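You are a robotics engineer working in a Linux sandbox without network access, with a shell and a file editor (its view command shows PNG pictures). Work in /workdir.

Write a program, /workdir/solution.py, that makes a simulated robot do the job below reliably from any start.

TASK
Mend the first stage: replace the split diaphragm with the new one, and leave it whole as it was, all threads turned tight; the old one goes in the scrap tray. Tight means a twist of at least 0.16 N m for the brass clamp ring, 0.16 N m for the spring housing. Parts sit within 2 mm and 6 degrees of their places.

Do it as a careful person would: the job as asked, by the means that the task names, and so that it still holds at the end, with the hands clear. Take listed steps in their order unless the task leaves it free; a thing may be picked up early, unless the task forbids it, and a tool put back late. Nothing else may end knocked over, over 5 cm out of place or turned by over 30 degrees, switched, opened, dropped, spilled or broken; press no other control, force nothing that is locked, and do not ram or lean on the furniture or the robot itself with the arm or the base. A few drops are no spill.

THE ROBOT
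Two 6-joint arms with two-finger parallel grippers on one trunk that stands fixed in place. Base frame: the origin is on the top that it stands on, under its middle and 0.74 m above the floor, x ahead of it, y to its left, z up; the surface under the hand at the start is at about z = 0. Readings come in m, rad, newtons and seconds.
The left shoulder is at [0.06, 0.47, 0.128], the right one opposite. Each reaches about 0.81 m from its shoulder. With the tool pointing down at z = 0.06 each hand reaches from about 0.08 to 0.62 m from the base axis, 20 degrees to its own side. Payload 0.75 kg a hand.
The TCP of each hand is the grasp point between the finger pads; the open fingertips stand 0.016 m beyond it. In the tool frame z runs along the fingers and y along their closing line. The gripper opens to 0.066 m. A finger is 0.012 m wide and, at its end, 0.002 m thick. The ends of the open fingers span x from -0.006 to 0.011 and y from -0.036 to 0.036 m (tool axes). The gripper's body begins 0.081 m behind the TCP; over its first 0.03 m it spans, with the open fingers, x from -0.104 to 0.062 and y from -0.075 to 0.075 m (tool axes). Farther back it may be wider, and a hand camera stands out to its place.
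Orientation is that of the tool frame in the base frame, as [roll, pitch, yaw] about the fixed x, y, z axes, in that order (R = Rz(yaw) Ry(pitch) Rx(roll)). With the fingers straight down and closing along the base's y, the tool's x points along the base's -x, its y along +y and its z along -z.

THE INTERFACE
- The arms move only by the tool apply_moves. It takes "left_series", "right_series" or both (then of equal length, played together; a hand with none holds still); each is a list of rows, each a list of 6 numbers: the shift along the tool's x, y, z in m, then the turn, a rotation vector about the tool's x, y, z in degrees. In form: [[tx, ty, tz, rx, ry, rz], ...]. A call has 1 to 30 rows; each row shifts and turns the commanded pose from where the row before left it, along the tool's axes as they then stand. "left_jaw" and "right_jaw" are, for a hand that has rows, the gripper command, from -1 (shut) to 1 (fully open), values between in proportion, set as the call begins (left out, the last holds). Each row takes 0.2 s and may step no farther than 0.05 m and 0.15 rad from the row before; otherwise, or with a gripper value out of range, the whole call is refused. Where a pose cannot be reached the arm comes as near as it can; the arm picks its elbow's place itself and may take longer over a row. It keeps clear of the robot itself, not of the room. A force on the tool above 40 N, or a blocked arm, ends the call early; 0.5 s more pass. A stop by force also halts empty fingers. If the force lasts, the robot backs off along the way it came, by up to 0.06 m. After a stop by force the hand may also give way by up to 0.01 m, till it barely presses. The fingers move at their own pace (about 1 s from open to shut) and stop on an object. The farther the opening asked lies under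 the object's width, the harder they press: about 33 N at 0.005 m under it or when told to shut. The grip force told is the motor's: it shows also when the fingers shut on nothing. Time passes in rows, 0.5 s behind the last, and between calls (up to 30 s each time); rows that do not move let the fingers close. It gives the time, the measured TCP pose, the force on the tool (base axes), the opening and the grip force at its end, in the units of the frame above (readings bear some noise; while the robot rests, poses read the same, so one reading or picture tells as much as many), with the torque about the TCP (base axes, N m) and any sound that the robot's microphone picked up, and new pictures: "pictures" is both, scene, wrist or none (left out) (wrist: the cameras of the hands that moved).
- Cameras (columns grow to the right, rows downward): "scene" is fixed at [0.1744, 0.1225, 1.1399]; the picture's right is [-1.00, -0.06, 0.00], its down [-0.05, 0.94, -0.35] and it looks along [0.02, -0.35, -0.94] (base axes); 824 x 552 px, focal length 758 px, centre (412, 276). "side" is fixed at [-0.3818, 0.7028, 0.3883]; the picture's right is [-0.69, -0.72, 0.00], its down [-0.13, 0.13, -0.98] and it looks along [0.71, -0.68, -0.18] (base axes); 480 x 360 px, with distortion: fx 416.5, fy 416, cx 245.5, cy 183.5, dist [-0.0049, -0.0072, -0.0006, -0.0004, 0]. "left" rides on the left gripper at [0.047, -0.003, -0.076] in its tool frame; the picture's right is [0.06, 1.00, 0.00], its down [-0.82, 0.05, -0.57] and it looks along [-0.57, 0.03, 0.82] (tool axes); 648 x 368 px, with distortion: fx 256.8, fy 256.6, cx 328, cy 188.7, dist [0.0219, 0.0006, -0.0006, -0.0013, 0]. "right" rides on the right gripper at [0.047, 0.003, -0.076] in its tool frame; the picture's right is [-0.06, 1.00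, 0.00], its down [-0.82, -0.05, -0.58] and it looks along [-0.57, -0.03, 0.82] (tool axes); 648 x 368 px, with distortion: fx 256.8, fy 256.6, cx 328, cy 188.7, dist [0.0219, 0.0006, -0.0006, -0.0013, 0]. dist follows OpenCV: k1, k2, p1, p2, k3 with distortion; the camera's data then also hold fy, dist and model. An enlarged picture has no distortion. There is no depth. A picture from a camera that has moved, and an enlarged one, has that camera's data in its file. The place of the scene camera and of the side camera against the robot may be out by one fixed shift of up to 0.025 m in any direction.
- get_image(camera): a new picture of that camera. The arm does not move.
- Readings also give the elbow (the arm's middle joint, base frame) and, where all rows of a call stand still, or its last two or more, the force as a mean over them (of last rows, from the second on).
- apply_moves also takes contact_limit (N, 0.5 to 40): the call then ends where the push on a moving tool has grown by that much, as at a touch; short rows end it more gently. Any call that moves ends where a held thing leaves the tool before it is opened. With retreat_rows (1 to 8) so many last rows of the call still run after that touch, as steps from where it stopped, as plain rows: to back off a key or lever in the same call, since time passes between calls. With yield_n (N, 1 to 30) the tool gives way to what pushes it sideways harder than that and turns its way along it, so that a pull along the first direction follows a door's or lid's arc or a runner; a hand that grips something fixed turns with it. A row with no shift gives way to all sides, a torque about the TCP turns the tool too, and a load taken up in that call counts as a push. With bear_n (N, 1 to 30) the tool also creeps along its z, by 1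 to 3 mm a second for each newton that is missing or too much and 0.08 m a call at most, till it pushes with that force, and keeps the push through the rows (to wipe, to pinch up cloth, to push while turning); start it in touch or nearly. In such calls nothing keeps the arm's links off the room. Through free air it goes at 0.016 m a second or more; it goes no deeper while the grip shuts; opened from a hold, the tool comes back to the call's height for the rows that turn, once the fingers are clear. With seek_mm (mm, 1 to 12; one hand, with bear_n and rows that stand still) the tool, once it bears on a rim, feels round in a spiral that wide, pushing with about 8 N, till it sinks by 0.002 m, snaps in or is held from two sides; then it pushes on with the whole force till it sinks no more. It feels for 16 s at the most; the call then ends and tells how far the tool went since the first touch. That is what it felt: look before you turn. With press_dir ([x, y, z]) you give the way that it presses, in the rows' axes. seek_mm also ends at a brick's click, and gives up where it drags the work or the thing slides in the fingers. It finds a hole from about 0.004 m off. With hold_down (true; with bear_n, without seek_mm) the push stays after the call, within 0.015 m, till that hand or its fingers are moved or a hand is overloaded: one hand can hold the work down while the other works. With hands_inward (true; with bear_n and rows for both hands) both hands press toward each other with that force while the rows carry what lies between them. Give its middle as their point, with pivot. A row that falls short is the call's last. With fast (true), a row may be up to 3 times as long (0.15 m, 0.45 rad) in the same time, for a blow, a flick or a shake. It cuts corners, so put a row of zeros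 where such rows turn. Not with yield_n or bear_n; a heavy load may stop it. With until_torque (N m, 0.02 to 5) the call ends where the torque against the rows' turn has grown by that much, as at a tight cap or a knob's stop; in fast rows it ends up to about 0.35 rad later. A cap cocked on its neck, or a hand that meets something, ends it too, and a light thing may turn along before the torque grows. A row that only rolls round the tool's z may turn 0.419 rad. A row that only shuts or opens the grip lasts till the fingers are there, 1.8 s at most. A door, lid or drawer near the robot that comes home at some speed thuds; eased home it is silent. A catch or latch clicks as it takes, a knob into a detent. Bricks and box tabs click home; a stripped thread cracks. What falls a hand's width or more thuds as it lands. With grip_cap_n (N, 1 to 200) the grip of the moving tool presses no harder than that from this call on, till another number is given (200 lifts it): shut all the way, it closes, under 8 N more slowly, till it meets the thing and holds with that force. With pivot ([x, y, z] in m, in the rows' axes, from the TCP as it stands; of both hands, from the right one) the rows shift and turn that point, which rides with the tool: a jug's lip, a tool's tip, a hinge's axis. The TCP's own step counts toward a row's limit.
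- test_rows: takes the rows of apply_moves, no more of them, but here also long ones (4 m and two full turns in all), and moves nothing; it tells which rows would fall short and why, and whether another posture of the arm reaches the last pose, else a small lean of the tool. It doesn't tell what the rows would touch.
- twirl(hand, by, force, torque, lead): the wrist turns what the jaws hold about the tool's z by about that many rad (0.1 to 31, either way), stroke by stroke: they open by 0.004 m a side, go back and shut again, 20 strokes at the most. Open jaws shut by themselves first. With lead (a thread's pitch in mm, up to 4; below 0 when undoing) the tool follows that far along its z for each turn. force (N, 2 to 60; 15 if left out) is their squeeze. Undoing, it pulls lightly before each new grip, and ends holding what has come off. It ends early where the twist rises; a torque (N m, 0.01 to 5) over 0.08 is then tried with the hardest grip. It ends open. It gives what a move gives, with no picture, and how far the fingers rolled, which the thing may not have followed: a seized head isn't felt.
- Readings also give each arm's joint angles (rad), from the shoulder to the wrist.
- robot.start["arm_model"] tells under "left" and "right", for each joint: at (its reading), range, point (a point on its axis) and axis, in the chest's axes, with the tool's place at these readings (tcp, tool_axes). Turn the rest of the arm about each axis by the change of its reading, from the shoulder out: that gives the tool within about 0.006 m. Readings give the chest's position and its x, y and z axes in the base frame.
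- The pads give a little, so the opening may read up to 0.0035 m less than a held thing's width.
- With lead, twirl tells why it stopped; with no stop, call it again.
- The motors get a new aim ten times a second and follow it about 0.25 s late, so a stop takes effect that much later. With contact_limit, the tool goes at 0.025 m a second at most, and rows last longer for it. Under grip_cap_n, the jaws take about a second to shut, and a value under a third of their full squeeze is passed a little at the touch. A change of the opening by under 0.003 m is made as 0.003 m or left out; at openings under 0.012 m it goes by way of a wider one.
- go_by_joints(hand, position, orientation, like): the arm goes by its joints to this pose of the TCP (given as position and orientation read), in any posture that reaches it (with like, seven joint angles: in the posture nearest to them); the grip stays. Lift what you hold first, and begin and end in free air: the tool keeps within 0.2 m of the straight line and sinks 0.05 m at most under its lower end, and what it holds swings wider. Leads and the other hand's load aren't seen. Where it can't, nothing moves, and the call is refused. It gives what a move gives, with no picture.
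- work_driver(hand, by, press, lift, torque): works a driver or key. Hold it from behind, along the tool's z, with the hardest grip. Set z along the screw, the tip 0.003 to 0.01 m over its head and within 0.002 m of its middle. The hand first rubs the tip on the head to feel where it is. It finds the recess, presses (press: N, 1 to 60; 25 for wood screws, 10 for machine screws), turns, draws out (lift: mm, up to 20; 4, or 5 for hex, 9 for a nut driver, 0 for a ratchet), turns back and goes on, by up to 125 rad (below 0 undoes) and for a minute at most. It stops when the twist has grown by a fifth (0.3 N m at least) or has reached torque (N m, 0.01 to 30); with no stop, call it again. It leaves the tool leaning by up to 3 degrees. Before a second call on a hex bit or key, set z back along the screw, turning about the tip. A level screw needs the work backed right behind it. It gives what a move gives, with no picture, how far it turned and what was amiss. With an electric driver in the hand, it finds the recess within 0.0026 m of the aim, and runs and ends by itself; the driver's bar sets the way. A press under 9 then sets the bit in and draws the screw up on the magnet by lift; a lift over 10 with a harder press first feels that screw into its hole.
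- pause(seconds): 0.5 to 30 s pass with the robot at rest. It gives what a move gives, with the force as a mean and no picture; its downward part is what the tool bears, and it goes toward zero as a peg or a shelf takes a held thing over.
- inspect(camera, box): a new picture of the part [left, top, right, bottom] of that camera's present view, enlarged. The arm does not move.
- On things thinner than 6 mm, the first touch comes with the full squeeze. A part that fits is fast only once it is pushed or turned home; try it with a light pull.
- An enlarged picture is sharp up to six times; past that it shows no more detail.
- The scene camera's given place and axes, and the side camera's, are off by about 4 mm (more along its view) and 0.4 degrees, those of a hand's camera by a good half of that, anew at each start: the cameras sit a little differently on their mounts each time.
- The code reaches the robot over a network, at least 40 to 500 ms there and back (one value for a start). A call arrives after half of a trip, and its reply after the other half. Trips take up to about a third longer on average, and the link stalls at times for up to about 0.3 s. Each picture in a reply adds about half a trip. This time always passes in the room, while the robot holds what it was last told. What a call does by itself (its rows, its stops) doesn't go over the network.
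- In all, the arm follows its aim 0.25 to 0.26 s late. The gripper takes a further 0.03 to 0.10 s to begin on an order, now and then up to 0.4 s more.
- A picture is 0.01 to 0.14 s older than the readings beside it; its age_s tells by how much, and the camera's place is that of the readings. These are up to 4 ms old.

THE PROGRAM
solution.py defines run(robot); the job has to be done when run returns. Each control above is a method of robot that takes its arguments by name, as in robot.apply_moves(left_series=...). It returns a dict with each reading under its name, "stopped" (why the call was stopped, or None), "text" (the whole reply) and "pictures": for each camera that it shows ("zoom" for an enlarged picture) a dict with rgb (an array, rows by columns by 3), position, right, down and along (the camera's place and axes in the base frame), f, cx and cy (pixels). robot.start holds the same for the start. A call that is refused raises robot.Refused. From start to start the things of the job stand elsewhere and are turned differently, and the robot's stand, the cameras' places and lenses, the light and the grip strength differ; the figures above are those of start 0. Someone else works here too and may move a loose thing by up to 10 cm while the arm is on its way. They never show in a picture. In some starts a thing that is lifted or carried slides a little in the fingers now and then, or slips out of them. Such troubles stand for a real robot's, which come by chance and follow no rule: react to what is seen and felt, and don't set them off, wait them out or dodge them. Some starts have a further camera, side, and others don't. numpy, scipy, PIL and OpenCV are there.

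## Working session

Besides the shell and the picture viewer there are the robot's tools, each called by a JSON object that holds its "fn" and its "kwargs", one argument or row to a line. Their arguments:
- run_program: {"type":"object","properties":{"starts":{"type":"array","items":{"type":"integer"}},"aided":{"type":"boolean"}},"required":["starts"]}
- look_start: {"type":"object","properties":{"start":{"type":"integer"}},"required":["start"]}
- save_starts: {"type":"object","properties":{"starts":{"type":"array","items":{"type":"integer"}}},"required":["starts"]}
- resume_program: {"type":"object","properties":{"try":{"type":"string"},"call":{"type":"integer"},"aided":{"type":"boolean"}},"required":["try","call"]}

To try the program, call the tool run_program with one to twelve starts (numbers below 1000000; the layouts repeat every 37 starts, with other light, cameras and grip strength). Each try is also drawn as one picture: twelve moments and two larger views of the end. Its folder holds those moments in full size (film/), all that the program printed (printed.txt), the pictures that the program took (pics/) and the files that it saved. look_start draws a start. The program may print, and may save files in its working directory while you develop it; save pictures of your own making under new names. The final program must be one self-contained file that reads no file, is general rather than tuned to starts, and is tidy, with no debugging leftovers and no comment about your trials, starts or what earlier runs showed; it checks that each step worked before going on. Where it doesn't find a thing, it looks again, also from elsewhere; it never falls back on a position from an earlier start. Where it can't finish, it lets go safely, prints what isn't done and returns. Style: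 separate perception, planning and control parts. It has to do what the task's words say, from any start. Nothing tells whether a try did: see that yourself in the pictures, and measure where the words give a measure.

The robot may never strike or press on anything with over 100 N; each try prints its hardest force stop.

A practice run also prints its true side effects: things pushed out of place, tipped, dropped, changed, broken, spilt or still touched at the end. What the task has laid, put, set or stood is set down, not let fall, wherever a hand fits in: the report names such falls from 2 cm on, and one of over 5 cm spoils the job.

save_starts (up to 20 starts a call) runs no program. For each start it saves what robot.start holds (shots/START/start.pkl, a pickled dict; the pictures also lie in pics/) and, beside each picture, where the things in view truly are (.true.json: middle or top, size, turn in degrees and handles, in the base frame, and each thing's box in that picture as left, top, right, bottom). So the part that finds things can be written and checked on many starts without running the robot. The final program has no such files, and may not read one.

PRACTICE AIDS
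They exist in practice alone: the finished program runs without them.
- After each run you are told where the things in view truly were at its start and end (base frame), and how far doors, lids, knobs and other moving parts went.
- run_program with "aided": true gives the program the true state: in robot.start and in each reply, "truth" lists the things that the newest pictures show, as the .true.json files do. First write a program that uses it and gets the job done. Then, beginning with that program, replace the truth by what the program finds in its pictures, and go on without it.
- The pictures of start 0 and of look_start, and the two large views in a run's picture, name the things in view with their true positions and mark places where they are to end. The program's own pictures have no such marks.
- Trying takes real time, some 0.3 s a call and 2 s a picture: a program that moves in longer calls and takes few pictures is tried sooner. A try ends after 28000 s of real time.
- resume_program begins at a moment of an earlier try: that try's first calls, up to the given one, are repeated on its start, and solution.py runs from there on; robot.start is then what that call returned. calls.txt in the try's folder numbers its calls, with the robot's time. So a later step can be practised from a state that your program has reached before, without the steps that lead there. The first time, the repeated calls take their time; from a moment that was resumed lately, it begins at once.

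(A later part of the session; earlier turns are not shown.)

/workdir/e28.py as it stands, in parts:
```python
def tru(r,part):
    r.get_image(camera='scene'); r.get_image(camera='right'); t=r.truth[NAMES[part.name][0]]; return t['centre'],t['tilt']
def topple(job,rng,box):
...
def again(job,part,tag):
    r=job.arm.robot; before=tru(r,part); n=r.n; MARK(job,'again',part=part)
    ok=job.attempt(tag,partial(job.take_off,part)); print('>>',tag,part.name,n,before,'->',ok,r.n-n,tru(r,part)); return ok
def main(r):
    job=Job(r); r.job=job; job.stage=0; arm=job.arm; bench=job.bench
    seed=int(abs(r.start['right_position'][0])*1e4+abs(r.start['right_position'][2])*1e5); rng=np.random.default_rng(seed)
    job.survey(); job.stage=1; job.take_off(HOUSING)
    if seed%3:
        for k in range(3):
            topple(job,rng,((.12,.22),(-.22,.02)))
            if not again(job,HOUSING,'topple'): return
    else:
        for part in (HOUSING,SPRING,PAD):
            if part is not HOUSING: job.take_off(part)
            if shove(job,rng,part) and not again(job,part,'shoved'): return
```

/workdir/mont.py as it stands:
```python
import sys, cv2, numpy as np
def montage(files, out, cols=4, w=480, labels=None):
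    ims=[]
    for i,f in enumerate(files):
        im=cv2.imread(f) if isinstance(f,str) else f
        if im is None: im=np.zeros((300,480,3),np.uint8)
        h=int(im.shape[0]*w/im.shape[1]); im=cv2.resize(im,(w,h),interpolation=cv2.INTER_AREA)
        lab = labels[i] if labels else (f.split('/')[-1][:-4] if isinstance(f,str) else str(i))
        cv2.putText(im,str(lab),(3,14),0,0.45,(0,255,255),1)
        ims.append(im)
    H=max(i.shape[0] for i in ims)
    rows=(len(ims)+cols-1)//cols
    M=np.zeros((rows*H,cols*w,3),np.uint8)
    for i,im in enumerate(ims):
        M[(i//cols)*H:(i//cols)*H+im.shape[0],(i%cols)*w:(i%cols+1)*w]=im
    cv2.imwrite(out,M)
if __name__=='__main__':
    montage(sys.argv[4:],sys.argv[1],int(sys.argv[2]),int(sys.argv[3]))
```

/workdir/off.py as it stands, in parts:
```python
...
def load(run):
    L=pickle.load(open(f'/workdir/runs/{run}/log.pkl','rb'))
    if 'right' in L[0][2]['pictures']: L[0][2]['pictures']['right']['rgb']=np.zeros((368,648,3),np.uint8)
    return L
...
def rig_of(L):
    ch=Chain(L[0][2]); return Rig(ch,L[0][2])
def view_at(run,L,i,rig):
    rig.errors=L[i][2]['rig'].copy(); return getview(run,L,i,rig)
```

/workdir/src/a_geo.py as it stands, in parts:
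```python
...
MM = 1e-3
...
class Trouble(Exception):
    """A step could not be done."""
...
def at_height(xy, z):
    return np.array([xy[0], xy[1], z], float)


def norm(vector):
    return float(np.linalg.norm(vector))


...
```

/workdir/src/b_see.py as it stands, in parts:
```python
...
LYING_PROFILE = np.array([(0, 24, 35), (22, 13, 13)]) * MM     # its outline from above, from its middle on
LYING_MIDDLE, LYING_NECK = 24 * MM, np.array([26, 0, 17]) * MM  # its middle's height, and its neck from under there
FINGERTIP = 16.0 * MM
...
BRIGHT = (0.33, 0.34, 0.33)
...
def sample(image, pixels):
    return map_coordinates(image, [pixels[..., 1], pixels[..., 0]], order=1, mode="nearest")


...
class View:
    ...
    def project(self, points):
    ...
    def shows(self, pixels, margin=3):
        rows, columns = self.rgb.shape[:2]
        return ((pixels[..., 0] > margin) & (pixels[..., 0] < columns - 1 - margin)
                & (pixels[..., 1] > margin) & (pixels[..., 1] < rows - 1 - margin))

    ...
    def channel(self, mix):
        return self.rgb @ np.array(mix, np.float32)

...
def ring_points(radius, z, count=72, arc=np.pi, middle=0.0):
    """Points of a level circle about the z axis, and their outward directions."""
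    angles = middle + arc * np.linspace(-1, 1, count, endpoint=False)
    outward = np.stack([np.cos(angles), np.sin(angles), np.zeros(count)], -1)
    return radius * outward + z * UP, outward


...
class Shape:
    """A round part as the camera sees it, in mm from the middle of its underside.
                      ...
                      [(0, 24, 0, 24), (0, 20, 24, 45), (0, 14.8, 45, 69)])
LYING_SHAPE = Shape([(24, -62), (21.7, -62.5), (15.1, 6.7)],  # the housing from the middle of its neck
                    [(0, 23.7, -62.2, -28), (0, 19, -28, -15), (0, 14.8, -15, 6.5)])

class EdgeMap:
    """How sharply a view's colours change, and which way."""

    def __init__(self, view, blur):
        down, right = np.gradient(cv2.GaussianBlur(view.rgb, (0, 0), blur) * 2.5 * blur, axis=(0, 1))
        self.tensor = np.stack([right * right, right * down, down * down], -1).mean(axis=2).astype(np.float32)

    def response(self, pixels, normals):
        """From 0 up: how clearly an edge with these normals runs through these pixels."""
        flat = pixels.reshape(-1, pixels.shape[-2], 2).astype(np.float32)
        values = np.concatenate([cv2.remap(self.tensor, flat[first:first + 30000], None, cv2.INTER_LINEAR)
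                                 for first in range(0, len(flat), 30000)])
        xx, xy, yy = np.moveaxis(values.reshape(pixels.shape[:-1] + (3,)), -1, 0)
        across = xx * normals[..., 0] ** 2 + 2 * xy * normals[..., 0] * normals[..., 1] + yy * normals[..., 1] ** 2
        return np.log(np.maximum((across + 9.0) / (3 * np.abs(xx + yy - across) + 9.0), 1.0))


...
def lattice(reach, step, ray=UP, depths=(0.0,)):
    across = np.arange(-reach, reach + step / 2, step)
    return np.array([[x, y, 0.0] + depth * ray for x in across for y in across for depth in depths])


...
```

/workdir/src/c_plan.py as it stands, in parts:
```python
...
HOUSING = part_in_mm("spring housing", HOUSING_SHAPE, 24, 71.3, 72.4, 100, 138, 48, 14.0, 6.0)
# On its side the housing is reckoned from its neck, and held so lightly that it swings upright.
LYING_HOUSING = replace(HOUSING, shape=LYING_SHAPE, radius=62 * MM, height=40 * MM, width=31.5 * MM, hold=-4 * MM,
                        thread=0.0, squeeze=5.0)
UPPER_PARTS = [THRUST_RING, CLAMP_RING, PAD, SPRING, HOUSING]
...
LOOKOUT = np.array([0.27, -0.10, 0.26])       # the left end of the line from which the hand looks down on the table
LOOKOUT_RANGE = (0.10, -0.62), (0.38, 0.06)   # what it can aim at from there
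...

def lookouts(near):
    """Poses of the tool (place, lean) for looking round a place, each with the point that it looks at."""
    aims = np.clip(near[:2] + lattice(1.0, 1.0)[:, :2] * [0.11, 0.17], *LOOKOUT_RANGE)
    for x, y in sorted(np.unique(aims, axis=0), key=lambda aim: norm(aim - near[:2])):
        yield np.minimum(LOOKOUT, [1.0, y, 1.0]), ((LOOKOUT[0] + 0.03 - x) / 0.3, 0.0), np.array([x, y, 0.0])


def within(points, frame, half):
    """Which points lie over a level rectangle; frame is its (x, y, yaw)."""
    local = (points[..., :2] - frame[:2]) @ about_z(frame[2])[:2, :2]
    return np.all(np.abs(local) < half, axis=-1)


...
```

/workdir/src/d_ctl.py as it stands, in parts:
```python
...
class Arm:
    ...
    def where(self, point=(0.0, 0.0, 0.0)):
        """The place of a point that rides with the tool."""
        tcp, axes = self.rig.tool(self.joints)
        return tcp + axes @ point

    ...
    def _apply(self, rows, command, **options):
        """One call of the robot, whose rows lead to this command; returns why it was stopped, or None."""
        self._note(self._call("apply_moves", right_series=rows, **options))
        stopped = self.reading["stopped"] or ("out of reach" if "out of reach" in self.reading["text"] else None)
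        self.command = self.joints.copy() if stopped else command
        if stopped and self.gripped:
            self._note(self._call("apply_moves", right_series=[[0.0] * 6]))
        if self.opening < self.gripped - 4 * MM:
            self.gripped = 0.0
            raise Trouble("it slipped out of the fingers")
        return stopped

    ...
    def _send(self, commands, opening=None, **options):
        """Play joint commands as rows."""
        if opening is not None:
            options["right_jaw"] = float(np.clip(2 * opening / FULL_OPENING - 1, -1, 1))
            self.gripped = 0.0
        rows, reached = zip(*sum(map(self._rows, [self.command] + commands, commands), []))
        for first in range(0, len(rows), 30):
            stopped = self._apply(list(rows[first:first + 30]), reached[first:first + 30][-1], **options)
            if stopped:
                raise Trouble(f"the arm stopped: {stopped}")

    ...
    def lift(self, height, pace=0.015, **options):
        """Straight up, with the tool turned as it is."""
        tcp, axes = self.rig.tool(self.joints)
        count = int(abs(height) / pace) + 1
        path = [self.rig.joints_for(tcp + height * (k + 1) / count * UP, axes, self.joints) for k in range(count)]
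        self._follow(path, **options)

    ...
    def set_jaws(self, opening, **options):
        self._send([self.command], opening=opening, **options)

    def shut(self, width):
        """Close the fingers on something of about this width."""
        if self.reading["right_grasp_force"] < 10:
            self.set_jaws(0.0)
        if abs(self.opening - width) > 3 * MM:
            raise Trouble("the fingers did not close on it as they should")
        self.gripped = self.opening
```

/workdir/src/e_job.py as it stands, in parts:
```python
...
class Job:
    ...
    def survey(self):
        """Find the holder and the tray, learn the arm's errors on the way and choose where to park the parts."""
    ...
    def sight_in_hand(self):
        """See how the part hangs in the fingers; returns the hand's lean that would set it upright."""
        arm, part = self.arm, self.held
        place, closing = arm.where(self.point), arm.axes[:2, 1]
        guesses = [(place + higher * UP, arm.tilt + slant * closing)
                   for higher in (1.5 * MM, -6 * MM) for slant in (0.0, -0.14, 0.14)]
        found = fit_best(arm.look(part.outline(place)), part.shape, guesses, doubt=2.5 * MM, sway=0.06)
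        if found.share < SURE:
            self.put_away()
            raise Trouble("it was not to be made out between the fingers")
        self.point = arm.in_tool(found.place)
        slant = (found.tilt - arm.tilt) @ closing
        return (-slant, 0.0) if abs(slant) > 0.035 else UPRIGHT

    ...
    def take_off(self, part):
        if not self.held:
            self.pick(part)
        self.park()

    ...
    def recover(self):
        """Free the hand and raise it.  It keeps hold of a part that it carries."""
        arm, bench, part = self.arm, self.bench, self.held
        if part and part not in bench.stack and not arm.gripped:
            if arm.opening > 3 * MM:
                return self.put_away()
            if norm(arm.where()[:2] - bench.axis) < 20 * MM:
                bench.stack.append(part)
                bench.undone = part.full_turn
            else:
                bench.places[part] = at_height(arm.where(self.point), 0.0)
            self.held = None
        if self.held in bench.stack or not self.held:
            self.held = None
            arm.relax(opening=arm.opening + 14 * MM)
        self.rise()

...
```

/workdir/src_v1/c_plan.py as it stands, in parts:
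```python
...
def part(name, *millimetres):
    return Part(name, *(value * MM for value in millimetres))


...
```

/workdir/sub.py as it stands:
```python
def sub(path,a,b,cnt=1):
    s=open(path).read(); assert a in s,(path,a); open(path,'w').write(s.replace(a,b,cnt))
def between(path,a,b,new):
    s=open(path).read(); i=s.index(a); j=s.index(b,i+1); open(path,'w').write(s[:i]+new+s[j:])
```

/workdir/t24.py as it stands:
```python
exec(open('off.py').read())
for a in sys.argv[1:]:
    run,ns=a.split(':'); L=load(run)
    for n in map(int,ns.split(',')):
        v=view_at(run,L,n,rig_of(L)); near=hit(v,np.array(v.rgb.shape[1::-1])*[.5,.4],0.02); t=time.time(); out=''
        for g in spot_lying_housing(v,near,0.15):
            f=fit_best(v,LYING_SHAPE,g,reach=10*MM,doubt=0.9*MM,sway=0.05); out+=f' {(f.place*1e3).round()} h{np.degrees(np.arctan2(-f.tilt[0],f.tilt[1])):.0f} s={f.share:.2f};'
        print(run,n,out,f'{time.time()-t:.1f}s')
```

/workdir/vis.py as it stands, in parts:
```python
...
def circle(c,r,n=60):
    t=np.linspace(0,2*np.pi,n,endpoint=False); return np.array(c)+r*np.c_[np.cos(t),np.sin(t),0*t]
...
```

```bash
cd /workdir && cat > t28.py <<'E'
exec(open('off.py').read())
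# brightness of the housing's top against the direction of the mirrored ray
rows=[]
for run in sorted(glob.glob('runs/030_start*')+glob.glob('runs/028_start*')+glob.glob('runs/032_start*')):
    run=run.split('/')[1]; L=load(run); rig=rig_of(L); F=pickle.load(open(f'runs/{run}/fits.pkl','rb'))
    first=[f for f in F if f['part']=='spring housing'][0]
    items=[(n,first['place']) for n in (3,5,7,9)]+[(f['n'],f['place']) for f in F if f['part']=='spring housing' and f['share']>0.6 and norm(f['tilt'])<0.1]
    for n,p in items:
        if not L[n][2].get('pictures'): continue
        v=view_at(run,L,n,rig); P=p+ring_points(8.5*MM,71.3*MM,24)[0]; px=v.project(P)
        if not v.shows(px).all(): continue
        d=P.mean(0)-v.position; d/=norm(d); b=sample(v.channel(BRIGHT),px).mean()
        rows.append((run,np.degrees(np.arccos(-d[2])),np.degrees(np.arctan2(d[1],d[0])),b))
im=np.full((700,700,3),60,np.uint8)
for r,t,a,b in rows:
    x,y=t*np.cos(np.radians(a)),t*np.sin(np.radians(a)); c=int(b)
    cv2.circle(im,(int(350+5*x),int(350-5*y)),4,(c,c,c) if b<245 else (0,0,255),-1)
    if b>235: print(r,round(t),round(a),round(b))
for t in (20,40,60): cv2.circle(im,(350,350),5*t,(0,120,0),1)
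cv2.imwrite('/tmp/m.png',im)
E
python3 t28.py
```

```text
032_start1 7 169 246
032_start1 6 166 246
```

View /tmp/m.png

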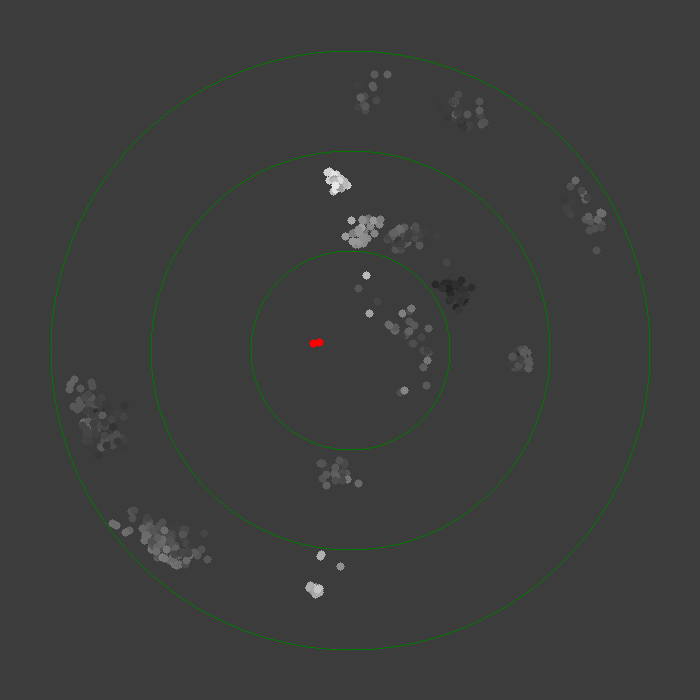

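```bash
cd /workdir && python3 - <<'E'
exec(open('off.py').read())
for run,ns in [('032_start0',(112,205,296)),('032_start1',(109,207,296)),('032_start6',(210,292)),('032_start7',(109,195))]:
    L=load(run)
    for n in ns: print(run,n,[(round(L[i][2]['right_gripper_width']*1e3,1),L[i][2]['right_grasp_force']) for i in range(n-1,n+4)], round(L[n][2]['time_s']-L[n-1][2]['time_s'],1))
    print([ (L[i][2]['right_grasp_force']) for i in range(20,60) if 'right_grasp_force' in L[i][2]][:16])
E
ls runs/032_start6 | grep -v "^c[0-9]\|state"; cat runs/032_start6/*.txt | grep -i "fell\|drop\|side eff" | head
```

```text
032_start0 112 [(46.7, 0.0), (33.1, 6.4), (27.8, 3.4), (27.8, 3.3), (27.8, 3.3)] 1.7
032_start0 205 [(44.9, 0.0), (33.1, 6.4), (29.3, 6.8), (29.0, 6.3), (29.0, 6.4)] 2.2
032_start0 296 [(44.9, 0.1), (33.6, 4.5), (27.0, 3.9), (26.7, 3.9), (0.0, 26.1)] 1.5
[0.1, 0.1, 0.0, 0.1, 33.0, 30.4, 30.3, 0.1, 0.0, 32.9, 30.8, 0.2, 0.0, 32.6, 32.8, 0.0]
032_start1 109 [(46.9, 0.0), (29.4, 3.5), (29.4, 3.5), (29.4, 3.6), (4.9, 0.0)] 2.0
032_start1 207 [(45.1, 0.1), (29.2, 7.1), (29.2, 7.2), (29.2, 7.3), (8.3, 0.0)] 2.0
032_start1 296 [(45.1, 0.0), (31.5, 6.0), (29.8, 5.9), (29.8, 5.7), (0.0, 13.5)] 2.3
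[0.1, 0.0, 0.0, 0.0, 32.0, 30.9, 31.0, 0.1, 0.0, 0.1, 0.2, 31.4, 32.0, 0.0, 0.1, 31.5]
032_start6 210 [(44.6, 0.1), (32.6, 5.7), (30.2, 4.4), (30.2, 4.1), (29.3, 4.1)] 2.3
032_start6 292 [(46.6, 0.0), (30.0, 3.4), (29.8, 2.7), (29.8, 4.9), (29.3, 4.2)] 2.1
[0.0, 0.1, 0.1, 0.1, 0.2, 26.0, 26.4, 25.8, 0.1, 0.1, 0.0, 0.1, 0.1, 0.0, 25.9, 25.9]
032_start7 109 [(45.0, 0.1), (29.4, 6.6), (29.4, 7.0), (29.4, 6.8), (29.3, 6.5)] 2.7
032_start7 195 [(45.1, 0.0), (31.4, 6.0), (30.0, 5.8), (30.0, 6.1), (29.5, 4.6)] 2.4
[0.2, 0.0, 0.1, 0.0, 32.7, 33.2, 32.4, 0.0, 0.0, 32.7, 32.6, 0.2, 0.1, 32.7, 32.4, 0.0]
calls.txt
film
film.png
fits.pkl
log.pkl
out.txt
pics
printed.txt
solution.py
```

```bash
cd /workdir && python3 - <<'E'
from sub import *
b,c,d,e='src/b_see.py','src/c_plan.py','src/d_ctl.py','src/e_job.py'
sub(b,"np.array([26, 0, 17]) * MM","np.array([28, 0, 16.5]) * MM")
between(b,"LYING_SHAPE = Shape(","\n\n\nclass EdgeMap","""LYING_SHAPE = Shape([(24, -64), (21.7, -64.5), (15.1, 4.7)],  # the housing from the middle of its neck
                    [(0, 23.7, -64.2, -30), (0, 19, -30, -17), (0, 14.8, -17, 4.5)])""")
sub(c,"width=31.5 * MM, hold=-4 * MM,\n                        thread=0.0, squeeze=5.0)","width=31 * MM, hold=-6 * MM,\n                        thread=0.0, squeeze=10.0)")
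between(c,"def lookouts(near):","\n\n\ndef within",'''def lookouts(near):
    """Poses of the tool (place, lean) for looking round a place, each with the point that it looks at.

    They take in ever farther parts of the table, and then all of them once more from aside.
    """
    aims = np.unique(np.clip(near[:2] + lattice(2.0, 1.0)[:, :2] * [0.11, 0.17], *LOOKOUT_RANGE), axis=0)
    for aside, (x, y) in itertools.product((0.0, 0.12), sorted(aims, key=lambda aim: norm(aim - near[:2]))):
        place = np.minimum(LOOKOUT, [1.0, y, 1.0])
        place[1] += np.copysign(aside, np.mean(LOOKOUT_RANGE, axis=0)[1] - y)
        yield place, ((LOOKOUT[0] + 0.03 - x) / 0.3, 0.0), np.array([x, y, 0.0])''')
sub(d,"        if stopped and self.gripped:\n","        if stopped:\n")
sub(e,"""        else:
            self.put_away()
            raise Trouble("it first had to be stood where the upright hand can take it")
""","""        else:
            if form is not part:
                arm.lift(part.height - 22 * MM, pace=0.005)
                arm.set_jaws(0.0, grip_cap_n=part.squeeze)
                arm.shut(form.width)
            self.put_away()
            raise Trouble("it first had to be stood where the upright hand can take it")
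""")
between(e,"        if part and part not in bench.stack and not arm.gripped:","        if self.held in bench.stack or not self.held:","""        loose = part and part not in bench.stack
        if loose and not arm.gripped and arm.opening > 3 * MM:
            with suppress(Trouble):
                self.put_away()
        if loose and arm.opening < 3 * MM:
            if norm(arm.where()[:2] - bench.axis) < 20 * MM:
                bench.stack.append(part)
                bench.undone = part.full_turn
            else:
                bench.places[part] = at_height(arm.where(self.point), 0.0)
            self.held = None
""")
E
cat > e29.py <<'E'
exec_src=None
E
python3 - <<'E'
s=open('/workdir/e28.py').read()
s=s[:s.index('def main')]
s+='''_put=Job.put_away
def put_away(job):
    r=job.arm.robot; print('>> hang',LYING_HOUSING.squeeze,(job.arm.where(HOUSING.tips)*1e3).round(),np.degrees(job.arm.tilt).round(),round(job.arm.opening*1e3,1),tru(r,HOUSING)); _put(job); print('>> put',tru(r,HOUSING))
Job.put_away=put_away
def main(r):
    global LYING_HOUSING
    job=Job(r); r.job=job; job.stage=0; arm=job.arm; bench=job.bench
    seed=int(abs(r.start['right_position'][0])*1e4+abs(r.start['right_position'][2])*1e5); rng=np.random.default_rng(seed+1)
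    job.survey(); job.stage=1; job.take_off(HOUSING)
    for s in rng.permutation([8.0,11.0,15.0,20.0]):
        LYING_HOUSING=replace(LYING_HOUSING,squeeze=float(s))
        topple(job,rng,((.12,.2),(-.22,.02)))
        if not again(job,HOUSING,'topple'): return
'''
open('/workdir/e29.py','w').write(s)
E
python3 t24.py 032_start0:103 032_start1:$(grep -m1 "fit_best" runs/032_start1/out.txt | sed 's/ *#\([0-9]*\).*/\1/'); ./mk.sh e29.py
```

```text
032_start0 103  [ 192. -231.   17.] h-46 s=0.59; 1.3s
032_start1 59  [248. -47.  16.] h-85 s=0.32; 1.4s
```

{"fn": "run_program", "kwargs": {
  "starts": [0,1,2,3,4,5,6,7],
  "aided": true
}}

```text
start 0: the program ran to its end; ended at 621 s after 537 calls; force stops 0; side effects: none; picture: runs/033_start0/film.png
truly, at the start (base frame, m): first stage body middle [0.273, -0.318, 0.045], turned -115.0 degrees; new diaphragm middle [0.281, -0.492, 0.023], turned -112.0 degrees; spring housing middle [0.273, -0.318, 0.108], turned -115.0 degrees; reducer scrap top [0.303, -0.118, 0.004], turned -102.0 degrees; orange towel middle [0.248, 0.31, 0.019], its own corners [[0.218, 0.262, 0.003], [0.162, 0.346, 0.003], [0.197, 0.359, 0.04], [0.371, 0.225, 0.003]], 36% lying open; first stage leaflet middle [0.485, -0.27, 0.133], turned -87.0 degrees; new part board middle [0.278, -0.49, 0.009], turned -112.0 degrees
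truly, at the end (base frame, m): first stage body middle [0.271, -0.318, 0.045], turned -114.0 degrees; new diaphragm middle [0.281, -0.492, 0.023], turned -112.0 degrees; main spring middle [0.271, -0.318, 0.116], turned -114.0 degrees; red spring guide middle [0.271, -0.318, 0.131], turned -114.0 degrees; brass clamp ring middle [0.271, -0.318, 0.091], turned -114.0 degrees; spring housing middle [0.174, -0.106, 0.023], turned 72.0 degrees; reducer scrap top [0.336, -0.129, 0.004], turned -87.0 degrees; scrap tray middle [0.336, -0.129, 0.011], turned -87.0 degrees; orange towel middle [0.248, 0.31, 0.019], its own corners [[0.218, 0.262, 0.003], [0.162, 0.346, 0.003], [0.197, 0.359, 0.04], [0.371, 0.225, 0.003]], 36% lying open; first stage leaflet middle [0.485, -0.27, 0.133], turned -87.0 degrees

start 1: the program ran to its end; ended at 703 s after 613 calls; force stops 0; side effects: none; picture: runs/033_start1/film.png
truly, at the start (base frame, m): first stage body middle [0.291, -0.348, 0.045], turned -81.0 degrees; new diaphragm middle [0.314, -0.532, 0.023], turned -89.0 degrees; spring housing middle [0.291, -0.348, 0.108], turned -81.0 degrees; reducer scrap top [0.319, -0.114, 0.004], turned -79.0 degrees; first stage leaflet middle [0.508, -0.288, 0.133], turned -93.0 degrees; orange towel middle [0.247, 0.31, 0.019], its own corners [[0.218, 0.262, 0.003], [0.162, 0.346, 0.003], [0.197, 0.359, 0.04], [0.371, 0.226, 0.003]], 36% lying open; scrap tray middle [0.319, -0.114, 0.011], turned -79.0 degrees; new part board middle [0.31, -0.532, 0.009], turned -89.0 degrees
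truly, at the end (base frame, m): first stage body middle [0.291, -0.348, 0.045], turned -81.0 degrees; new diaphragm middle [0.314, -0.532, 0.023], turned -89.0 degrees; main spring middle [0.291, -0.348, 0.116], turned -81.0 degrees; red spring guide middle [0.291, -0.348, 0.131], turned -81.0 degrees; brass clamp ring middle [0.291, -0.348, 0.091], turned -81.0 degrees; spring housing middle [0.178, -0.12, 0.023], turned -30.0 degrees; reducer scrap top [0.319, -0.114, 0.004], turned -79.0 degrees; scrap tray middle [0.319, -0.114, 0.011], turned -79.0 degrees; orange towel middle [0.247, 0.31, 0.019], its own corners [[0.218, 0.262, 0.003], [0.162, 0.346, 0.003], [0.197, 0.359, 0.04], [0.371, 0.226, 0.003]], 36% lying open; first stage leaflet middle [0.508, -0.288, 0.133], turned -93.0 degrees

start 2: the program ran to its end; ended at 776 s after 582 calls; force stops 0; side effects: none; picture: runs/033_start2/film.png
truly, at the start (base frame, m): first stage body middle [0.275, -0.31, 0.045], turned -82.0 degrees; new diaphragm middle [0.299, -0.526, 0.023], turned -57.0 degrees; spring housing middle [0.275, -0.31, 0.108], turned -82.0 degrees; reducer scrap top [0.311, -0.133, 0.004], turned -91.0 degrees; orange towel middle [0.248, 0.31, 0.019], its own corners [[0.218, 0.262, 0.003], [0.162, 0.346, 0.003], [0.197, 0.359, 0.04], [0.371, 0.225, 0.003]], 36% lying open; first stage leaflet middle [0.505, -0.304, 0.133], turned -98.0 degrees; scrap tray middle [0.311, -0.133, 0.011], turned -91.0 degrees; new part board middle [0.296, -0.528, 0.009], turned -57.0 degrees
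truly, at the end (base frame, m): first stage body middle [0.275, -0.31, 0.045], turned -82.0 degrees; new diaphragm middle [0.299, -0.526, 0.023], turned -57.0 degrees; red spring guide middle [0.275, -0.311, 0.131], turned -80.0 degrees; brass clamp ring middle [0.275, -0.31, 0.091], turned -82.0 degrees; spring housing middle [0.205, -0.051, 0.023], turned -110.0 degrees; reducer scrap top [0.311, -0.133, 0.004], turned -91.0 degrees; scrap tray middle [0.311, -0.133, 0.011], turned -91.0 degrees; orange towel middle [0.248, 0.31, 0.019], its own corners [[0.218, 0.262, 0.003], [0.162, 0.346, 0.003], [0.197, 0.359, 0.04], [0.371, 0.225, 0.003]], 36% lying open; first stage leaflet middle [0.505, -0.304, 0.133], turned -98.0 degrees

start 3: the program ran to its end; ended at 1511 s after 1243 calls; force stops 0; side effects: none; picture: runs/033_start3/film.png
truly, at the start (base frame, m): first stage body middle [0.285, -0.335, 0.045], turned -83.0 degrees; new diaphragm middle [0.308, -0.487, 0.023], turned -81.0 degrees; spring housing middle [0.285, -0.335, 0.108], turned -83.0 degrees; reducer scrap top [0.309, -0.126, 0.004], turned -87.0 degrees; first stage leaflet middle [0.506, -0.318, 0.133], turned -85.0 degrees; orange towel middle [0.247, 0.31, 0.019], its own corners [[0.218, 0.262, 0.003], [0.162, 0.346, 0.003], [0.197, 0.359, 0.04], [0.371, 0.226, 0.003]], 36% lying open; new part board middle [0.304, -0.487, 0.009], turned -81.0 degrees; scrap tray middle [0.309, -0.126, 0.011], turned -87.0 degrees
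truly, at the end (base frame, m): first stage body middle [0.283, -0.334, 0.045], turned -82.0 degrees; new diaphragm middle [0.308, -0.487, 0.023], turned -81.0 degrees; black spring pad middle [0.283, -0.334, 0.103], turned -82.0 degrees; main spring middle [0.283, -0.334, 0.116], turned -82.0 degrees; red spring guide middle [0.283, -0.334, 0.131], turned -82.0 degrees; brass clamp ring middle [0.283, -0.334, 0.091], turned -82.0 degrees; spring housing middle [0.26, -0.144, 0.037], turned 68.0 degrees; reducer scrap top [0.32, -0.124, 0.004], turned -84.0 degrees; new part board middle [0.304, -0.487, 0.009], turned -81.0 degrees; first stage leaflet middle [0.506, -0.318, 0.133], turned -85.0 degrees; orange towel middle [0.247, 0.31, 0.019], its own corners [[0.218, 0.262, 0.003], [0.162, 0.346, 0.003], [0.197, 0.359, 0.04], [0.371, 0.226, 0.003]], 36% lying open; teal swim shirt middle [0.287, -0.829, 0.032], its own corners (two of the hem, then the upper outer ends) [[0.366, -0.824, 0.001], [0.294, -0.833, 0.001], [0.238, -0.731, 0.001], [0.342, -0.906, 0.001]], the middle of its top edge [0.203, -0.807, 0.005], 21% lying open; scrap tray middle [0.32, -0.124, 0.011], turned -84.0 degrees

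start 4: the program ran to its end; ended at 1140 s after 940 calls; force stops 0; side effects: none; picture: runs/033_start4/film.png
truly, at the start (base frame, m): first stage body middle [0.268, -0.306, 0.045], turned -88.0 degrees; new diaphragm middle [0.317, -0.534, 0.023], turned -112.0 degrees; spring housing middle [0.268, -0.306, 0.108], turned -88.0 degrees; reducer scrap top [0.315, -0.132, 0.004], turned -84.0 degrees; first stage leaflet middle [0.512, -0.342, 0.133], turned -83.0 degrees; orange towel middle [0.247, 0.31, 0.019], its own corners [[0.218, 0.262, 0.003], [0.162, 0.346, 0.003], [0.197, 0.359, 0.04], [0.371, 0.226, 0.003]], 36% lying open; new part board middle [0.313, -0.533, 0.009], turned -112.0 degrees; scrap tray middle [0.315, -0.132, 0.011], turned -84.0 degrees
truly, at the end (base frame, m): first stage body middle [0.262, -0.303, 0.045], turned -83.0 degrees; new diaphragm middle [0.317, -0.534, 0.023], turned -112.0 degrees; spring housing middle [0.271, -0.002, 0.023], turned -178.0 degrees; reducer scrap top [0.315, -0.132, 0.004], turned -84.0 degrees; scrap tray middle [0.315, -0.132, 0.011], turned -84.0 degrees; orange towel middle [0.247, 0.31, 0.019], its own corners [[0.218, 0.262, 0.003], [0.162, 0.346, 0.003], [0.197, 0.359, 0.04], [0.371, 0.226, 0.003]], 36% lying open; first stage leaflet middle [0.512, -0.342, 0.133], turned -83.0 degrees

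start 5: the program ran to its end; ended at 625 s after 415 calls; force stops 0; side effects: none; picture: runs/033_start5/film.png
truly, at the start (base frame, m): first stage body middle [0.283, -0.334, 0.045], turned -102.0 degrees; new diaphragm middle [0.271, -0.535, 0.023], turned -109.0 degrees; spring housing middle [0.283, -0.334, 0.108], turned -102.0 degrees; reducer scrap top [0.32, -0.135, 0.004], turned -82.0 degrees; first stage leaflet middle [0.493, -0.335, 0.133], turned -91.0 degrees; orange towel middle [0.247, 0.31, 0.019], its own corners [[0.218, 0.262, 0.003], [0.162, 0.346, 0.003], [0.197, 0.359, 0.04], [0.371, 0.226, 0.003]], 36% lying open; new part board middle [0.268, -0.534, 0.009], turned -109.0 degrees
truly, at the end (base frame, m): first stage body middle [0.283, -0.334, 0.045], turned -102.0 degrees; new diaphragm middle [0.271, -0.535, 0.023], turned -109.0 degrees; spring housing middle [0.251, -0.035, 0.023], turned 172.0 degrees; reducer scrap top [0.32, -0.135, 0.004], turned -82.0 degrees; scrap tray middle [0.32, -0.135, 0.011], turned -82.0 degrees; orange towel middle [0.247, 0.31, 0.019], its own corners [[0.218, 0.262, 0.003], [0.162, 0.346, 0.003], [0.197, 0.359, 0.04], [0.371, 0.226, 0.003]], 36% lying open; first stage leaflet middle [0.493, -0.335, 0.133], turned -91.0 degrees

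start 6: the program ran to its end; ended at 754 s after 542 calls; force stops 0; side effects: none; picture: runs/033_start6/film.png
truly, at the start (base frame, m): first stage body middle [0.278, -0.3, 0.045], turned -110.0 degrees; new diaphragm middle [0.309, -0.493, 0.023], turned -101.0 degrees; spring housing middle [0.278, -0.3, 0.108], turned -110.0 degrees; reducer scrap top [0.303, -0.123, 0.004], turned -87.0 degrees; first stage leaflet middle [0.502, -0.268, 0.133], turned -95.0 degrees; orange towel middle [0.248, 0.31, 0.019], its own corners [[0.218, 0.262, 0.003], [0.162, 0.346, 0.003], [0.197, 0.359, 0.04], [0.371, 0.225, 0.003]], 36% lying open; new part board middle [0.305, -0.492, 0.009], turned -101.0 degrees; scrap tray middle [0.303, -0.123, 0.011], turned -87.0 degrees
truly, at the end (base frame, m): first stage body middle [0.278, -0.3, 0.045], turned -110.0 degrees; new diaphragm middle [0.309, -0.493, 0.023], turned -101.0 degrees; red spring guide middle [0.278, -0.3, 0.131], turned -110.0 degrees; brass clamp ring middle [0.278, -0.3, 0.091], turned -110.0 degrees; spring housing middle [0.2, -0.071, 0.023], turned 148.0 degrees; reducer scrap top [0.319, -0.124, 0.004], turned -94.0 degrees; scrap tray middle [0.319, -0.124, 0.011], turned -94.0 degrees; orange towel middle [0.248, 0.31, 0.019], its own corners [[0.218, 0.262, 0.003], [0.162, 0.346, 0.003], [0.197, 0.359, 0.04], [0.371, 0.225, 0.003]], 36% lying open; first stage leaflet middle [0.502, -0.268, 0.133], turned -95.0 degrees

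start 7: the program ran to its end; ended at 453 s after 346 calls; force stops 0; side effects: none; picture: runs/033_start7/film.png
truly, at the start (base frame, m): first stage body middle [0.273, -0.298, 0.045], turned -99.0 degrees; new diaphragm middle [0.295, -0.514, 0.023], turned -59.0 degrees; spring housing middle [0.273, -0.298, 0.108], turned -99.0 degrees; reducer scrap top [0.31, -0.14, 0.004], turned -90.0 degrees; first stage leaflet middle [0.483, -0.297, 0.133], turned -95.0 degrees; scrap tray middle [0.31, -0.14, 0.011], turned -90.0 degrees; orange towel middle [0.248, 0.31, 0.019], its own corners [[0.218, 0.262, 0.003], [0.162, 0.346, 0.003], [0.197, 0.359, 0.04], [0.371, 0.225, 0.003]], 36% lying open; new part board middle [0.292, -0.516, 0.009], turned -59.0 degrees
truly, at the end (base frame, m): first stage body middle [0.273, -0.298, 0.045], turned -99.0 degrees; main spring middle [0.273, -0.298, 0.116], turned -99.0 degrees; red spring guide middle [0.273, -0.298, 0.131], turned -99.0 degrees; brass clamp ring middle [0.273, -0.298, 0.091], turned -99.0 degrees; spring housing middle [0.278, -0.134, 0.036], turned 82.0 degrees; reducer scrap top [0.342, -0.141, 0.004], turned -96.0 degrees; scrap tray middle [0.342, -0.141, 0.011], turned -96.0 degrees; first stage leaflet middle [0.483, -0.297, 0.133], turned -95.0 degrees; orange towel middle [0.248, 0.31, 0.019], its own corners [[0.218, 0.262, 0.003], [0.162, 0.346, 0.003], [0.197, 0.359, 0.04], [0.371, 0.225, 0.003]], 36% lying open
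```

```bash
cd /workdir; for s in 0 1 2 3 4 5 6 7; do echo "--- $s"; grep ">> \|Trying to\|Traceback\|thud" runs/033_start$s/out.txt | sed 's/Trying to topple: /  T: /; s/spring housing//; s/first had to be.*/stood/; s/is nowhere.*/nowhere/' | uniq -c | cut -c5-130; done
```

```text
--- 0
  1 >> hang 20.0 [132. -84.  69.] [ 5. 29.] 29.3 ([0.106, -0.098, 0.076], 93)
  1 >> put ([0.176, -0.103, 0.023], 105)
  1   T: it stood
  1 >> hang 20.0 [181. -70.  70.] [-1.  0.] 29.0 ([0.174, -0.105, 0.083], 104)
  1 >> put ([0.174, -0.104, 0.023], 104)
  1   T: it stood
  1 >> hang 20.0 [178. -72.  69.] [-1.  0.] 29.0 ([0.171, -0.107, 0.082], 105)
  1 >> put ([0.174, -0.104, 0.023], 105)
  1   T: it stood
  1 >> hang 20.0 [180. -72.  67.] [-1.  0.] 29.0 ([0.173, -0.107, 0.082], 104)
  1 >> put ([0.174, -0.104, 0.023], 104)
  1   T: it stood
  1 >> hang 20.0 [179. -72.  69.] [-1.  0.] 29.0 ([0.171, -0.107, 0.082], 104)
  1 >> put ([0.173, -0.104, 0.023], 104)
  1   T: it stood
  1 >> hang 20.0 [177. -71.  71.] [-0. -0.] 29.0 ([0.17, -0.105, 0.084], 105)
  1 >> put ([0.174, -0.106, 0.023], 104)
  1   T: it stood
  1 >> topple  82 ([0.107, -0.095, 0.023], 105) -> False 453 ([0.174, -0.106, 0.023], 104)
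--- 1
  1 >> hang 20.0 [ 223. -141.   73.] [-0.  0.] 29.6 ([0.235, -0.158, 0.072], 81)
  1 >> put ([0.179, -0.121, 0.023], 105)
  1   T: it stood
  1 >> hang 20.0 [ 197. -103.   67.] [-0.  0.] 29.6 ([0.176, -0.125, 0.08], 104)
  1 >> put ([0.184, -0.122, 0.023], 105)
  1   T: it stood
  1 >> hang 20.0 [ 201. -101.   70.] [-0.  0.] 29.6 ([0.181, -0.125, 0.072], 84)
  1 >> put ([0.18, -0.122, 0.023], 105)
  1   T: it stood
  1 >> hang 20.0 [ 199. -101.   70.] [-0. -0.] 29.6 ([0.179, -0.124, 0.079], 100)
  1 >> put ([0.179, -0.121, 0.023], 105)
  1   T: it stood
  1 >> hang 20.0 [ 196. -102.   68.] [-1.  0.] 29.6 ([0.176, -0.125, 0.08], 101)
  1 >> put ([0.176, -0.12, 0.023], 105)
  1   T: it stood
  1 >> hang 20.0 [196. -98.  69.] [-0.  0.] 29.6 ([0.175, -0.121, 0.08], 99)
  1 >> put ([0.178, -0.12, 0.023], 105)
  1   T: it stood
  1 >> topple  80 ([0.232, -0.156, 0.023], 105) -> False 531 ([0.178, -0.12, 0.023], 105)
--- 2
  1 >> hang 11.0 [ 123. -310.   75.] [-28.   6.] 29.4 ([0.11, -0.313, 0.047], 17)
  1 >> put ([0.186, -0.1, 0.036], 0)
  1   T: it stood
  1 >> topple  94 ([0.124, -0.337, 0.023], 105) -> True 95 ([0.194, -0.078, 0.036], 0)
  1 >> hang 15.0 [281. -48.  67.] [-16.  -0.] 29.4 ([0.301, -0.041, 0.079], 102)
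  1   T: a pose is out of the arm's reach.
  1 >> hang 15.0 [200. -82.  20.] [ 0. -0.] 29.4 ([0.203, -0.055, 0.03], 103)
  1   T: the hand does not come down.
  1 >> hang 15.0 [202. -76.  22.] [ 1. -0.] 29.4 ([0.205, -0.049, 0.032], 103)
  1 >> put ([0.218, -0.059, 0.023], 105)
  1   T: it was not to be made out between the fingers.
  1 >> hang 15.0 [207. -84.  65.] [-1.  0.] 29.0 ([0.214, -0.059, 0.057], 65)
  1   T: the hand does not come down.
  1 >> hang 15.0 [200. -78.  24.] [ 1. -0.] 29.0 ([0.203, -0.05, 0.036], 104)
  1 >> put ([0.204, -0.052, 0.023], 104)
  1   T: it was not to be made out between the fingers.
  1 >> hang 15.0 [200. -79.  68.] [-1.  0.] 29.0 ([0.203, -0.05, 0.08], 103)
  1 >> put ([0.205, -0.051, 0.023], 104)
  1   T: it stood
  1 >> topple  209 ([0.3, -0.046, 0.023], 105) -> False 371 ([0.205, -0.051, 0.023], 104)
--- 3
  1   T: it nowhere
  1   T: the arm stopped: out of reach.
  4   T: it nowhere
  1 >> topple  84 ([0.26, -0.144, 0.037], 144) -> False 1157 ([0.26, -0.144, 0.037], 144)
--- 4
  1 >> hang 20.0 [ 192. -204.   73.] [-13.   5.] 29.2 ([0.217, -0.2, 0.085], 104)
  1 >> put ([0.27, -0.001, 0.023], 105)
  1   T: it stood
  4   T: it nowhere
  1 >> hang 20.0 [280. -33.  68.] [-0.  1.] 29.2 ([0.271, 0.006, 0.08], 103)
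  1 >> put ([0.271, -0.002, 0.023], 104)
  1   T: it stood
  1 >> topple  87 ([0.215, -0.202, 0.023], 105) -> False 851 ([0.271, -0.002, 0.023], 104)
--- 5
  1   T: the arm stopped: out of reach.
  1 >> hang 8.0 [ 196. -158.   71.] [-0.  0.] 29.4 ([0.18, -0.131, 0.062], 61)
  1 >> put ([0.248, -0.02, 0.023], 105)
  1   T: it stood
  2   T: the arm stopped: out of reach.
  1 >> hang 8.0 [258. -48.  67.] [-1.  0.] 29.4 ([0.247, -0.02, 0.075], 90)
  1 >> put ([0.249, -0.024, 0.023], 105)
  1   T: it stood
  1 >> hang 8.0 [259. -52.  71.] [-1.  0.] 29.4 ([0.249, -0.024, 0.064], 66)
  1 >> put ([0.251, -0.035, 0.023], 105)
  1   T: it stood
  1 >> topple  89 ([0.184, -0.127, 0.023], 105) -> False 324 ([0.251, -0.035, 0.023], 105)
--- 6
  1 >> hang 20.0 [ 229. -132.   71.] [-1.  0.] 29.5 ([0.202, -0.12, 0.083], 104)
  1 >> put ([0.184, -0.061, 0.023], 105)
  1   T: it stood
  1 >> hang 20.0 [199. -38.  66.] [-1.  0.] 29.5 ([0.182, -0.064, 0.081], 104)
  1 >> put ([0.202, -0.069, 0.023], 105)
  1   T: it stood
  1 >> hang 20.0 [210. -38.  66.] [-1.  0.] 29.8 ([0.201, -0.067, 0.08], 104)
  1 >> put ([0.199, -0.068, 0.023], 105)
  1   T: it stood
  1 >> hang 20.0 [207. -41.  65.] [-1.  0.] 29.8 ([0.196, -0.07, 0.077], 98)
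  1 >> put ([0.199, -0.068, 0.023], 105)
  1   T: it stood
  1 >> hang 20.0 [209. -39.  68.] [-1.  0.] 29.3 ([0.198, -0.069, 0.081], 102)
  1 >> put ([0.205, -0.069, 0.023], 105)
  1   T: it stood
  1 >> hang 20.0 [211. -44.  64.] [-1.  0.] 29.5 ([0.202, -0.074, 0.074], 97)
  1 >> put ([0.2, -0.071, 0.023], 105)
  1   T: it stood
  1 >> topple  84 ([0.203, -0.122, 0.023], 105) -> False 456 ([0.2, -0.071, 0.023], 105)
--- 7
  6   T: the arm stopped: out of reach.
  1 >> topple  94 ([0.278, -0.134, 0.036], 141) -> False 250 ([0.278, -0.134, 0.036], 141)
```

```bash
cd /workdir && for s in 5 7 3; do grep -B1 -m2 "Trying to topple: the arm stopped" runs/033_start$s/out.txt | grep -v "Trying\|^--" | cut -c1-330; grep -m2 "out of reach" runs/033_start$s/out.txt | head -1| cut -c1-400; done; echo; grep -B4 -m1 "a pose is out" runs/033_start2/out.txt | cut -c1-150; echo; awk '/stood where/{f=1} f' runs/033_start4/out.txt | awk '/Trying/{c++} c<2' | grep "outline\|look_round.go\|fit_best\|hover" | cut -c1-125 | head -30
```

```text
#105 look_round.go_over.travel t=181 tips=[ 259.7 -101.8  245.1] tilt=[ 0.5 37.2] j6=1.07 F=[-7, -7, -4] Tz=-0.05 w=66.1 
#226 look_round.go_over.travel t=356 tips=[ 264.7 -109.6  242. ] tilt=[-0.6 35.9] j6=1.04 F=[-10, -12, -7] Tz=-0.12 w=66.1 
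#104 look_round.go_over.travel t=180 tips=[ 259.5 -102.   244.8] tilt=[ 0.4 37.2] j6=1.07 F=[-11, -12, -8] Tz=-0.15 w=66.1 right hand out of reach, approached as far as the arm can: row 14 (row 14: joint 5 at its end (1 is at the shoulder); short by 0.004 m and 0.017 rad)
#132 look_round.go_over.travel t=187 tips=[ 257.9 -109.   244.1] tilt=[ 0.1 37.9] j6=1.02 F=[-9, -10, -6] Tz=-0.16 w=66.0 
#174 look_round.go_over.travel t=239 tips=[ 256.6 -115.5  247.5] tilt=[ 0.2 37.8] j6=1.01 F=[-9, -10, -6] Tz=-0.15 w=66.0 
#131 look_round.go_over.travel t=186 tips=[ 257.8 -109.2  244. ] tilt=[ 0.1 38. ] j6=1.02 F=[-9, -10, -6] Tz=-0.15 w=66.0 right hand out of reach, approached as far as the arm can: row 6 (row 6: joint 5 at its end (1 is at the shoulder); short by 0.01 m and 0.0 rad)
#342 look_round.go_over.travel t=417 tips=[ 258.5 -107.1  245.1] tilt=[-0.9 37.7] j6=1.15 F=[-9, -12, -6] Tz=-0.12 w=66.1 
#341 look_round.go_over.travel t=416 tips=[ 258.4 -107.5  245.3] tilt=[-1.  37.7] j6=1.15 F=[-9, -11, -6] Tz=-0.12 w=66.1 right hand out of reach, approached as far as the arm can: row 7 (row 7: joint 5 at its end (1 is at the shoulder); short by 0.007 m and 0.0 rad)

#245 take_off.pick.set_jaws t=354 p=[277. -47.  73.] tilt=[-15.8  -0.5] j6=1.16 F=[-1, -1, -8] Tz=0.03 w=29.4 
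>> hang 15.0 [281. -48.  67.] [-16.  -0.] 29.4 ([0.301, -0.041, 0.079], 102)
#248 put_away.rise.relax t=356 p=[277.  -46.   74.5] tilt=[-15.5  -0.5] j6=1.16 F=[5, 11, -1] Tz=0.0 w=29.4 
#249 put_away.rise.lift t=358 p=[276.  -45.8 183. ] tilt=[-14.9  -0.7] j6=1.11 F=[-7, -17, -9] Tz=0.0 w=29.4 
Trying to topple: a pose is out of the arm's reach.

#153 hover.go_over.travel t=214 tips=[282.3 -38.8  89. ] tilt=[ 0.2 -0.6] j6=-0.42 F=[0, 2, 3] Tz=0.01 w=65.9 
#155 look_round.go_over.travel t=216 tips=[281.8 -36.2 161.6] tilt=[0.1 0.2] j6=-0.43 F=[0, 0, -5] Tz=-0.08 w=65.9 
#156 look_round.go_over.travel t=219 tips=[268.3 -99.4 245.5] tilt=[-0.1  3.9] j6=1.09 F=[0, 1, -6] Tz=-0.09 w=65.9 
  #157 outline [[0.28, -0.004, 4.68]] | scrap [315, -132, 0] y-84 t0 ; first [262, -303, 0] y-83 t0 ; spring [270, -1, -11] y
  #158 fit locate.search.fit_best spring housi d=[-5.5 -9.2  1.4] at [273.3 -41.5  17.9] tilt=[104.7  -9. ] share=0.43 | spri
  #158 fit locate.search.fit_best spring housi d=[-0.8 -6.6  0.6] at [279.9 -38.9  17.1] tilt=[104.3   4.2] share=0.43 | spri
  #158 fit locate.search.fit_best spring housi d=[-3.6 -9.3  0.9] at [273.2 -41.4  17.4] tilt=[103.8 -13.2] share=0.36 | spri
  #158 fit locate.search.fit_best spring housi d=[ 2.3 -7.8  0.9] at [284.9 -40.   17.4] tilt=[101.3  11.2] share=0.29 | spri
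  #158 fit locate.search.fit_best spring housi d=[-0.4 -8.9  0.2] at [274.4 -40.8  16.7] tilt=[103.5 -17.9] share=0.25 | spri
  #158 fit locate.search.fit_best spring housi d=[-3.  -8.1  0.6] at [281.6 -40.   17.1] tilt=[100.9  20.1] share=0.25 | spri
  #158 fit locate.search.fit_best spring housi d=[ 7.8 -8.5  0.1] at [280.8 -40.   16.6] tilt=[ 98.4 -23.5] share=0.21 | spri
#162 look_round.go_over.travel t=224 tips=[ 269.1 -100.4  242.8] tilt=[-0.   3.6] j6=1.08 F=[8, 10, 6] Tz=-0.01 w=65.9 
  #163 outline [[0.28, -0.006, 4.68]] | scrap [315, -132, 0] y-84 t0 ; first [262, -303, 0] y-83 t0 ; spring [270, -1, -11] y
  #164 fit locate.search.fit_best spring housi d=[ 1.3 -4.5  0.2] at [280.  -38.8  16.7] tilt=[104.1   3.6] share=0.42 | spri
  #164 fit locate.search.fit_best spring housi d=[-1.  -4.6  0.6] at [279.7 -39.   17.1] tilt=[104.8   3.9] share=0.48 | spri
  #164 fit locate.search.fit_best spring housi d=[-2.5 -7.1  1.1] at [274.3 -41.3  17.6] tilt=[104.1 -12.6] share=0.33 | spri
  #164 fit locate.search.fit_best spring housi d=[-4.8 -5.1  1. ] at [277.8 -39.3  17.5] tilt=[103.9   8.9] share=0.40 | spri
  #164 fit locate.search.fit_best spring housi d=[-1.1 -7.   0. ] at [273.8 -40.9  16.5] tilt=[104.1 -16.3] share=0.24 | spri
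  #164 fit locate.search.fit_best spring housi d=[-1.  -6.1  0.3] at [283.6 -40.   16.8] tilt=[99.6 21.6] share=0.31 | spring
  #164 fit locate.search.fit_best spring housi d=[10.6 -5.6 -0.1] at [283.5 -39.1  16.4] tilt=[104.6 -22.8] share=0.21 | spri
#168 look_round.go_over.travel t=230 tips=[ 272.4 -100.7  245.3] tilt=[  0.6 -15.1] j6=1.20 F=[5, 11, 6] Tz=0.02 w=65.9 
  #169 outline [[0.425, -0.169, 0.24]] | scrap [315, -132, 0] y-84 t0 ; first [262, -303, 0] y-83 t0 ; spring [270, -1, -11] 
  #170 fit locate.search.fit_best spring housi d=[12.1 -0.6  0. ] at [ 464.  -163.3   16.5] tilt=[-21.6  98.2] share=0.15 | s
  #170 fit locate.search.fit_best spring housi d=[10.2 -3.7 -0.2] at [ 461.6 -164.5   16.3] tilt=[-33.8  99.6] share=0.10 | s
  #170 fit locate.search.fit_best spring housi d=[10.4 -1.1  0. ] at [ 462.6 -165.7   16.5] tilt=[-17.8 101.3] share=0.17 | s
  #170 fit locate.search.fit_best spring housi d=[7.7 9.4 0. ] at [ 458.3 -149.5   16.5] tilt=[-42.3  97.1] share=0.10 | spri
  #170 fit locate.search.fit_best spring housi d=[ 8.7  1.5 -0. ] at [ 461.2 -165.    16.5] tilt=[ -9.2 103.3] share=0.17 | s
  #170 fit locate.search.fit_best spring housi d=[ 8.8 10.7  0. ] at [ 458.7 -146.5   16.5] tilt=[-46.2  93.5] share=0.10 | s
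  #170 fit locate.search.fit_best spring housi d=[ 7.5  3.2 -0. ] at [ 460.1 -165.3   16.5] tilt=[ -3.3 104.9] share=0.15 | s
#174 look_round.go_over.travel t=236 tips=[263.5 -99.8 249.1] tilt=[-0.2 24.7] j6=1.08 F=[-9, -10, -7] Tz=-0.08 w=65.9 
```

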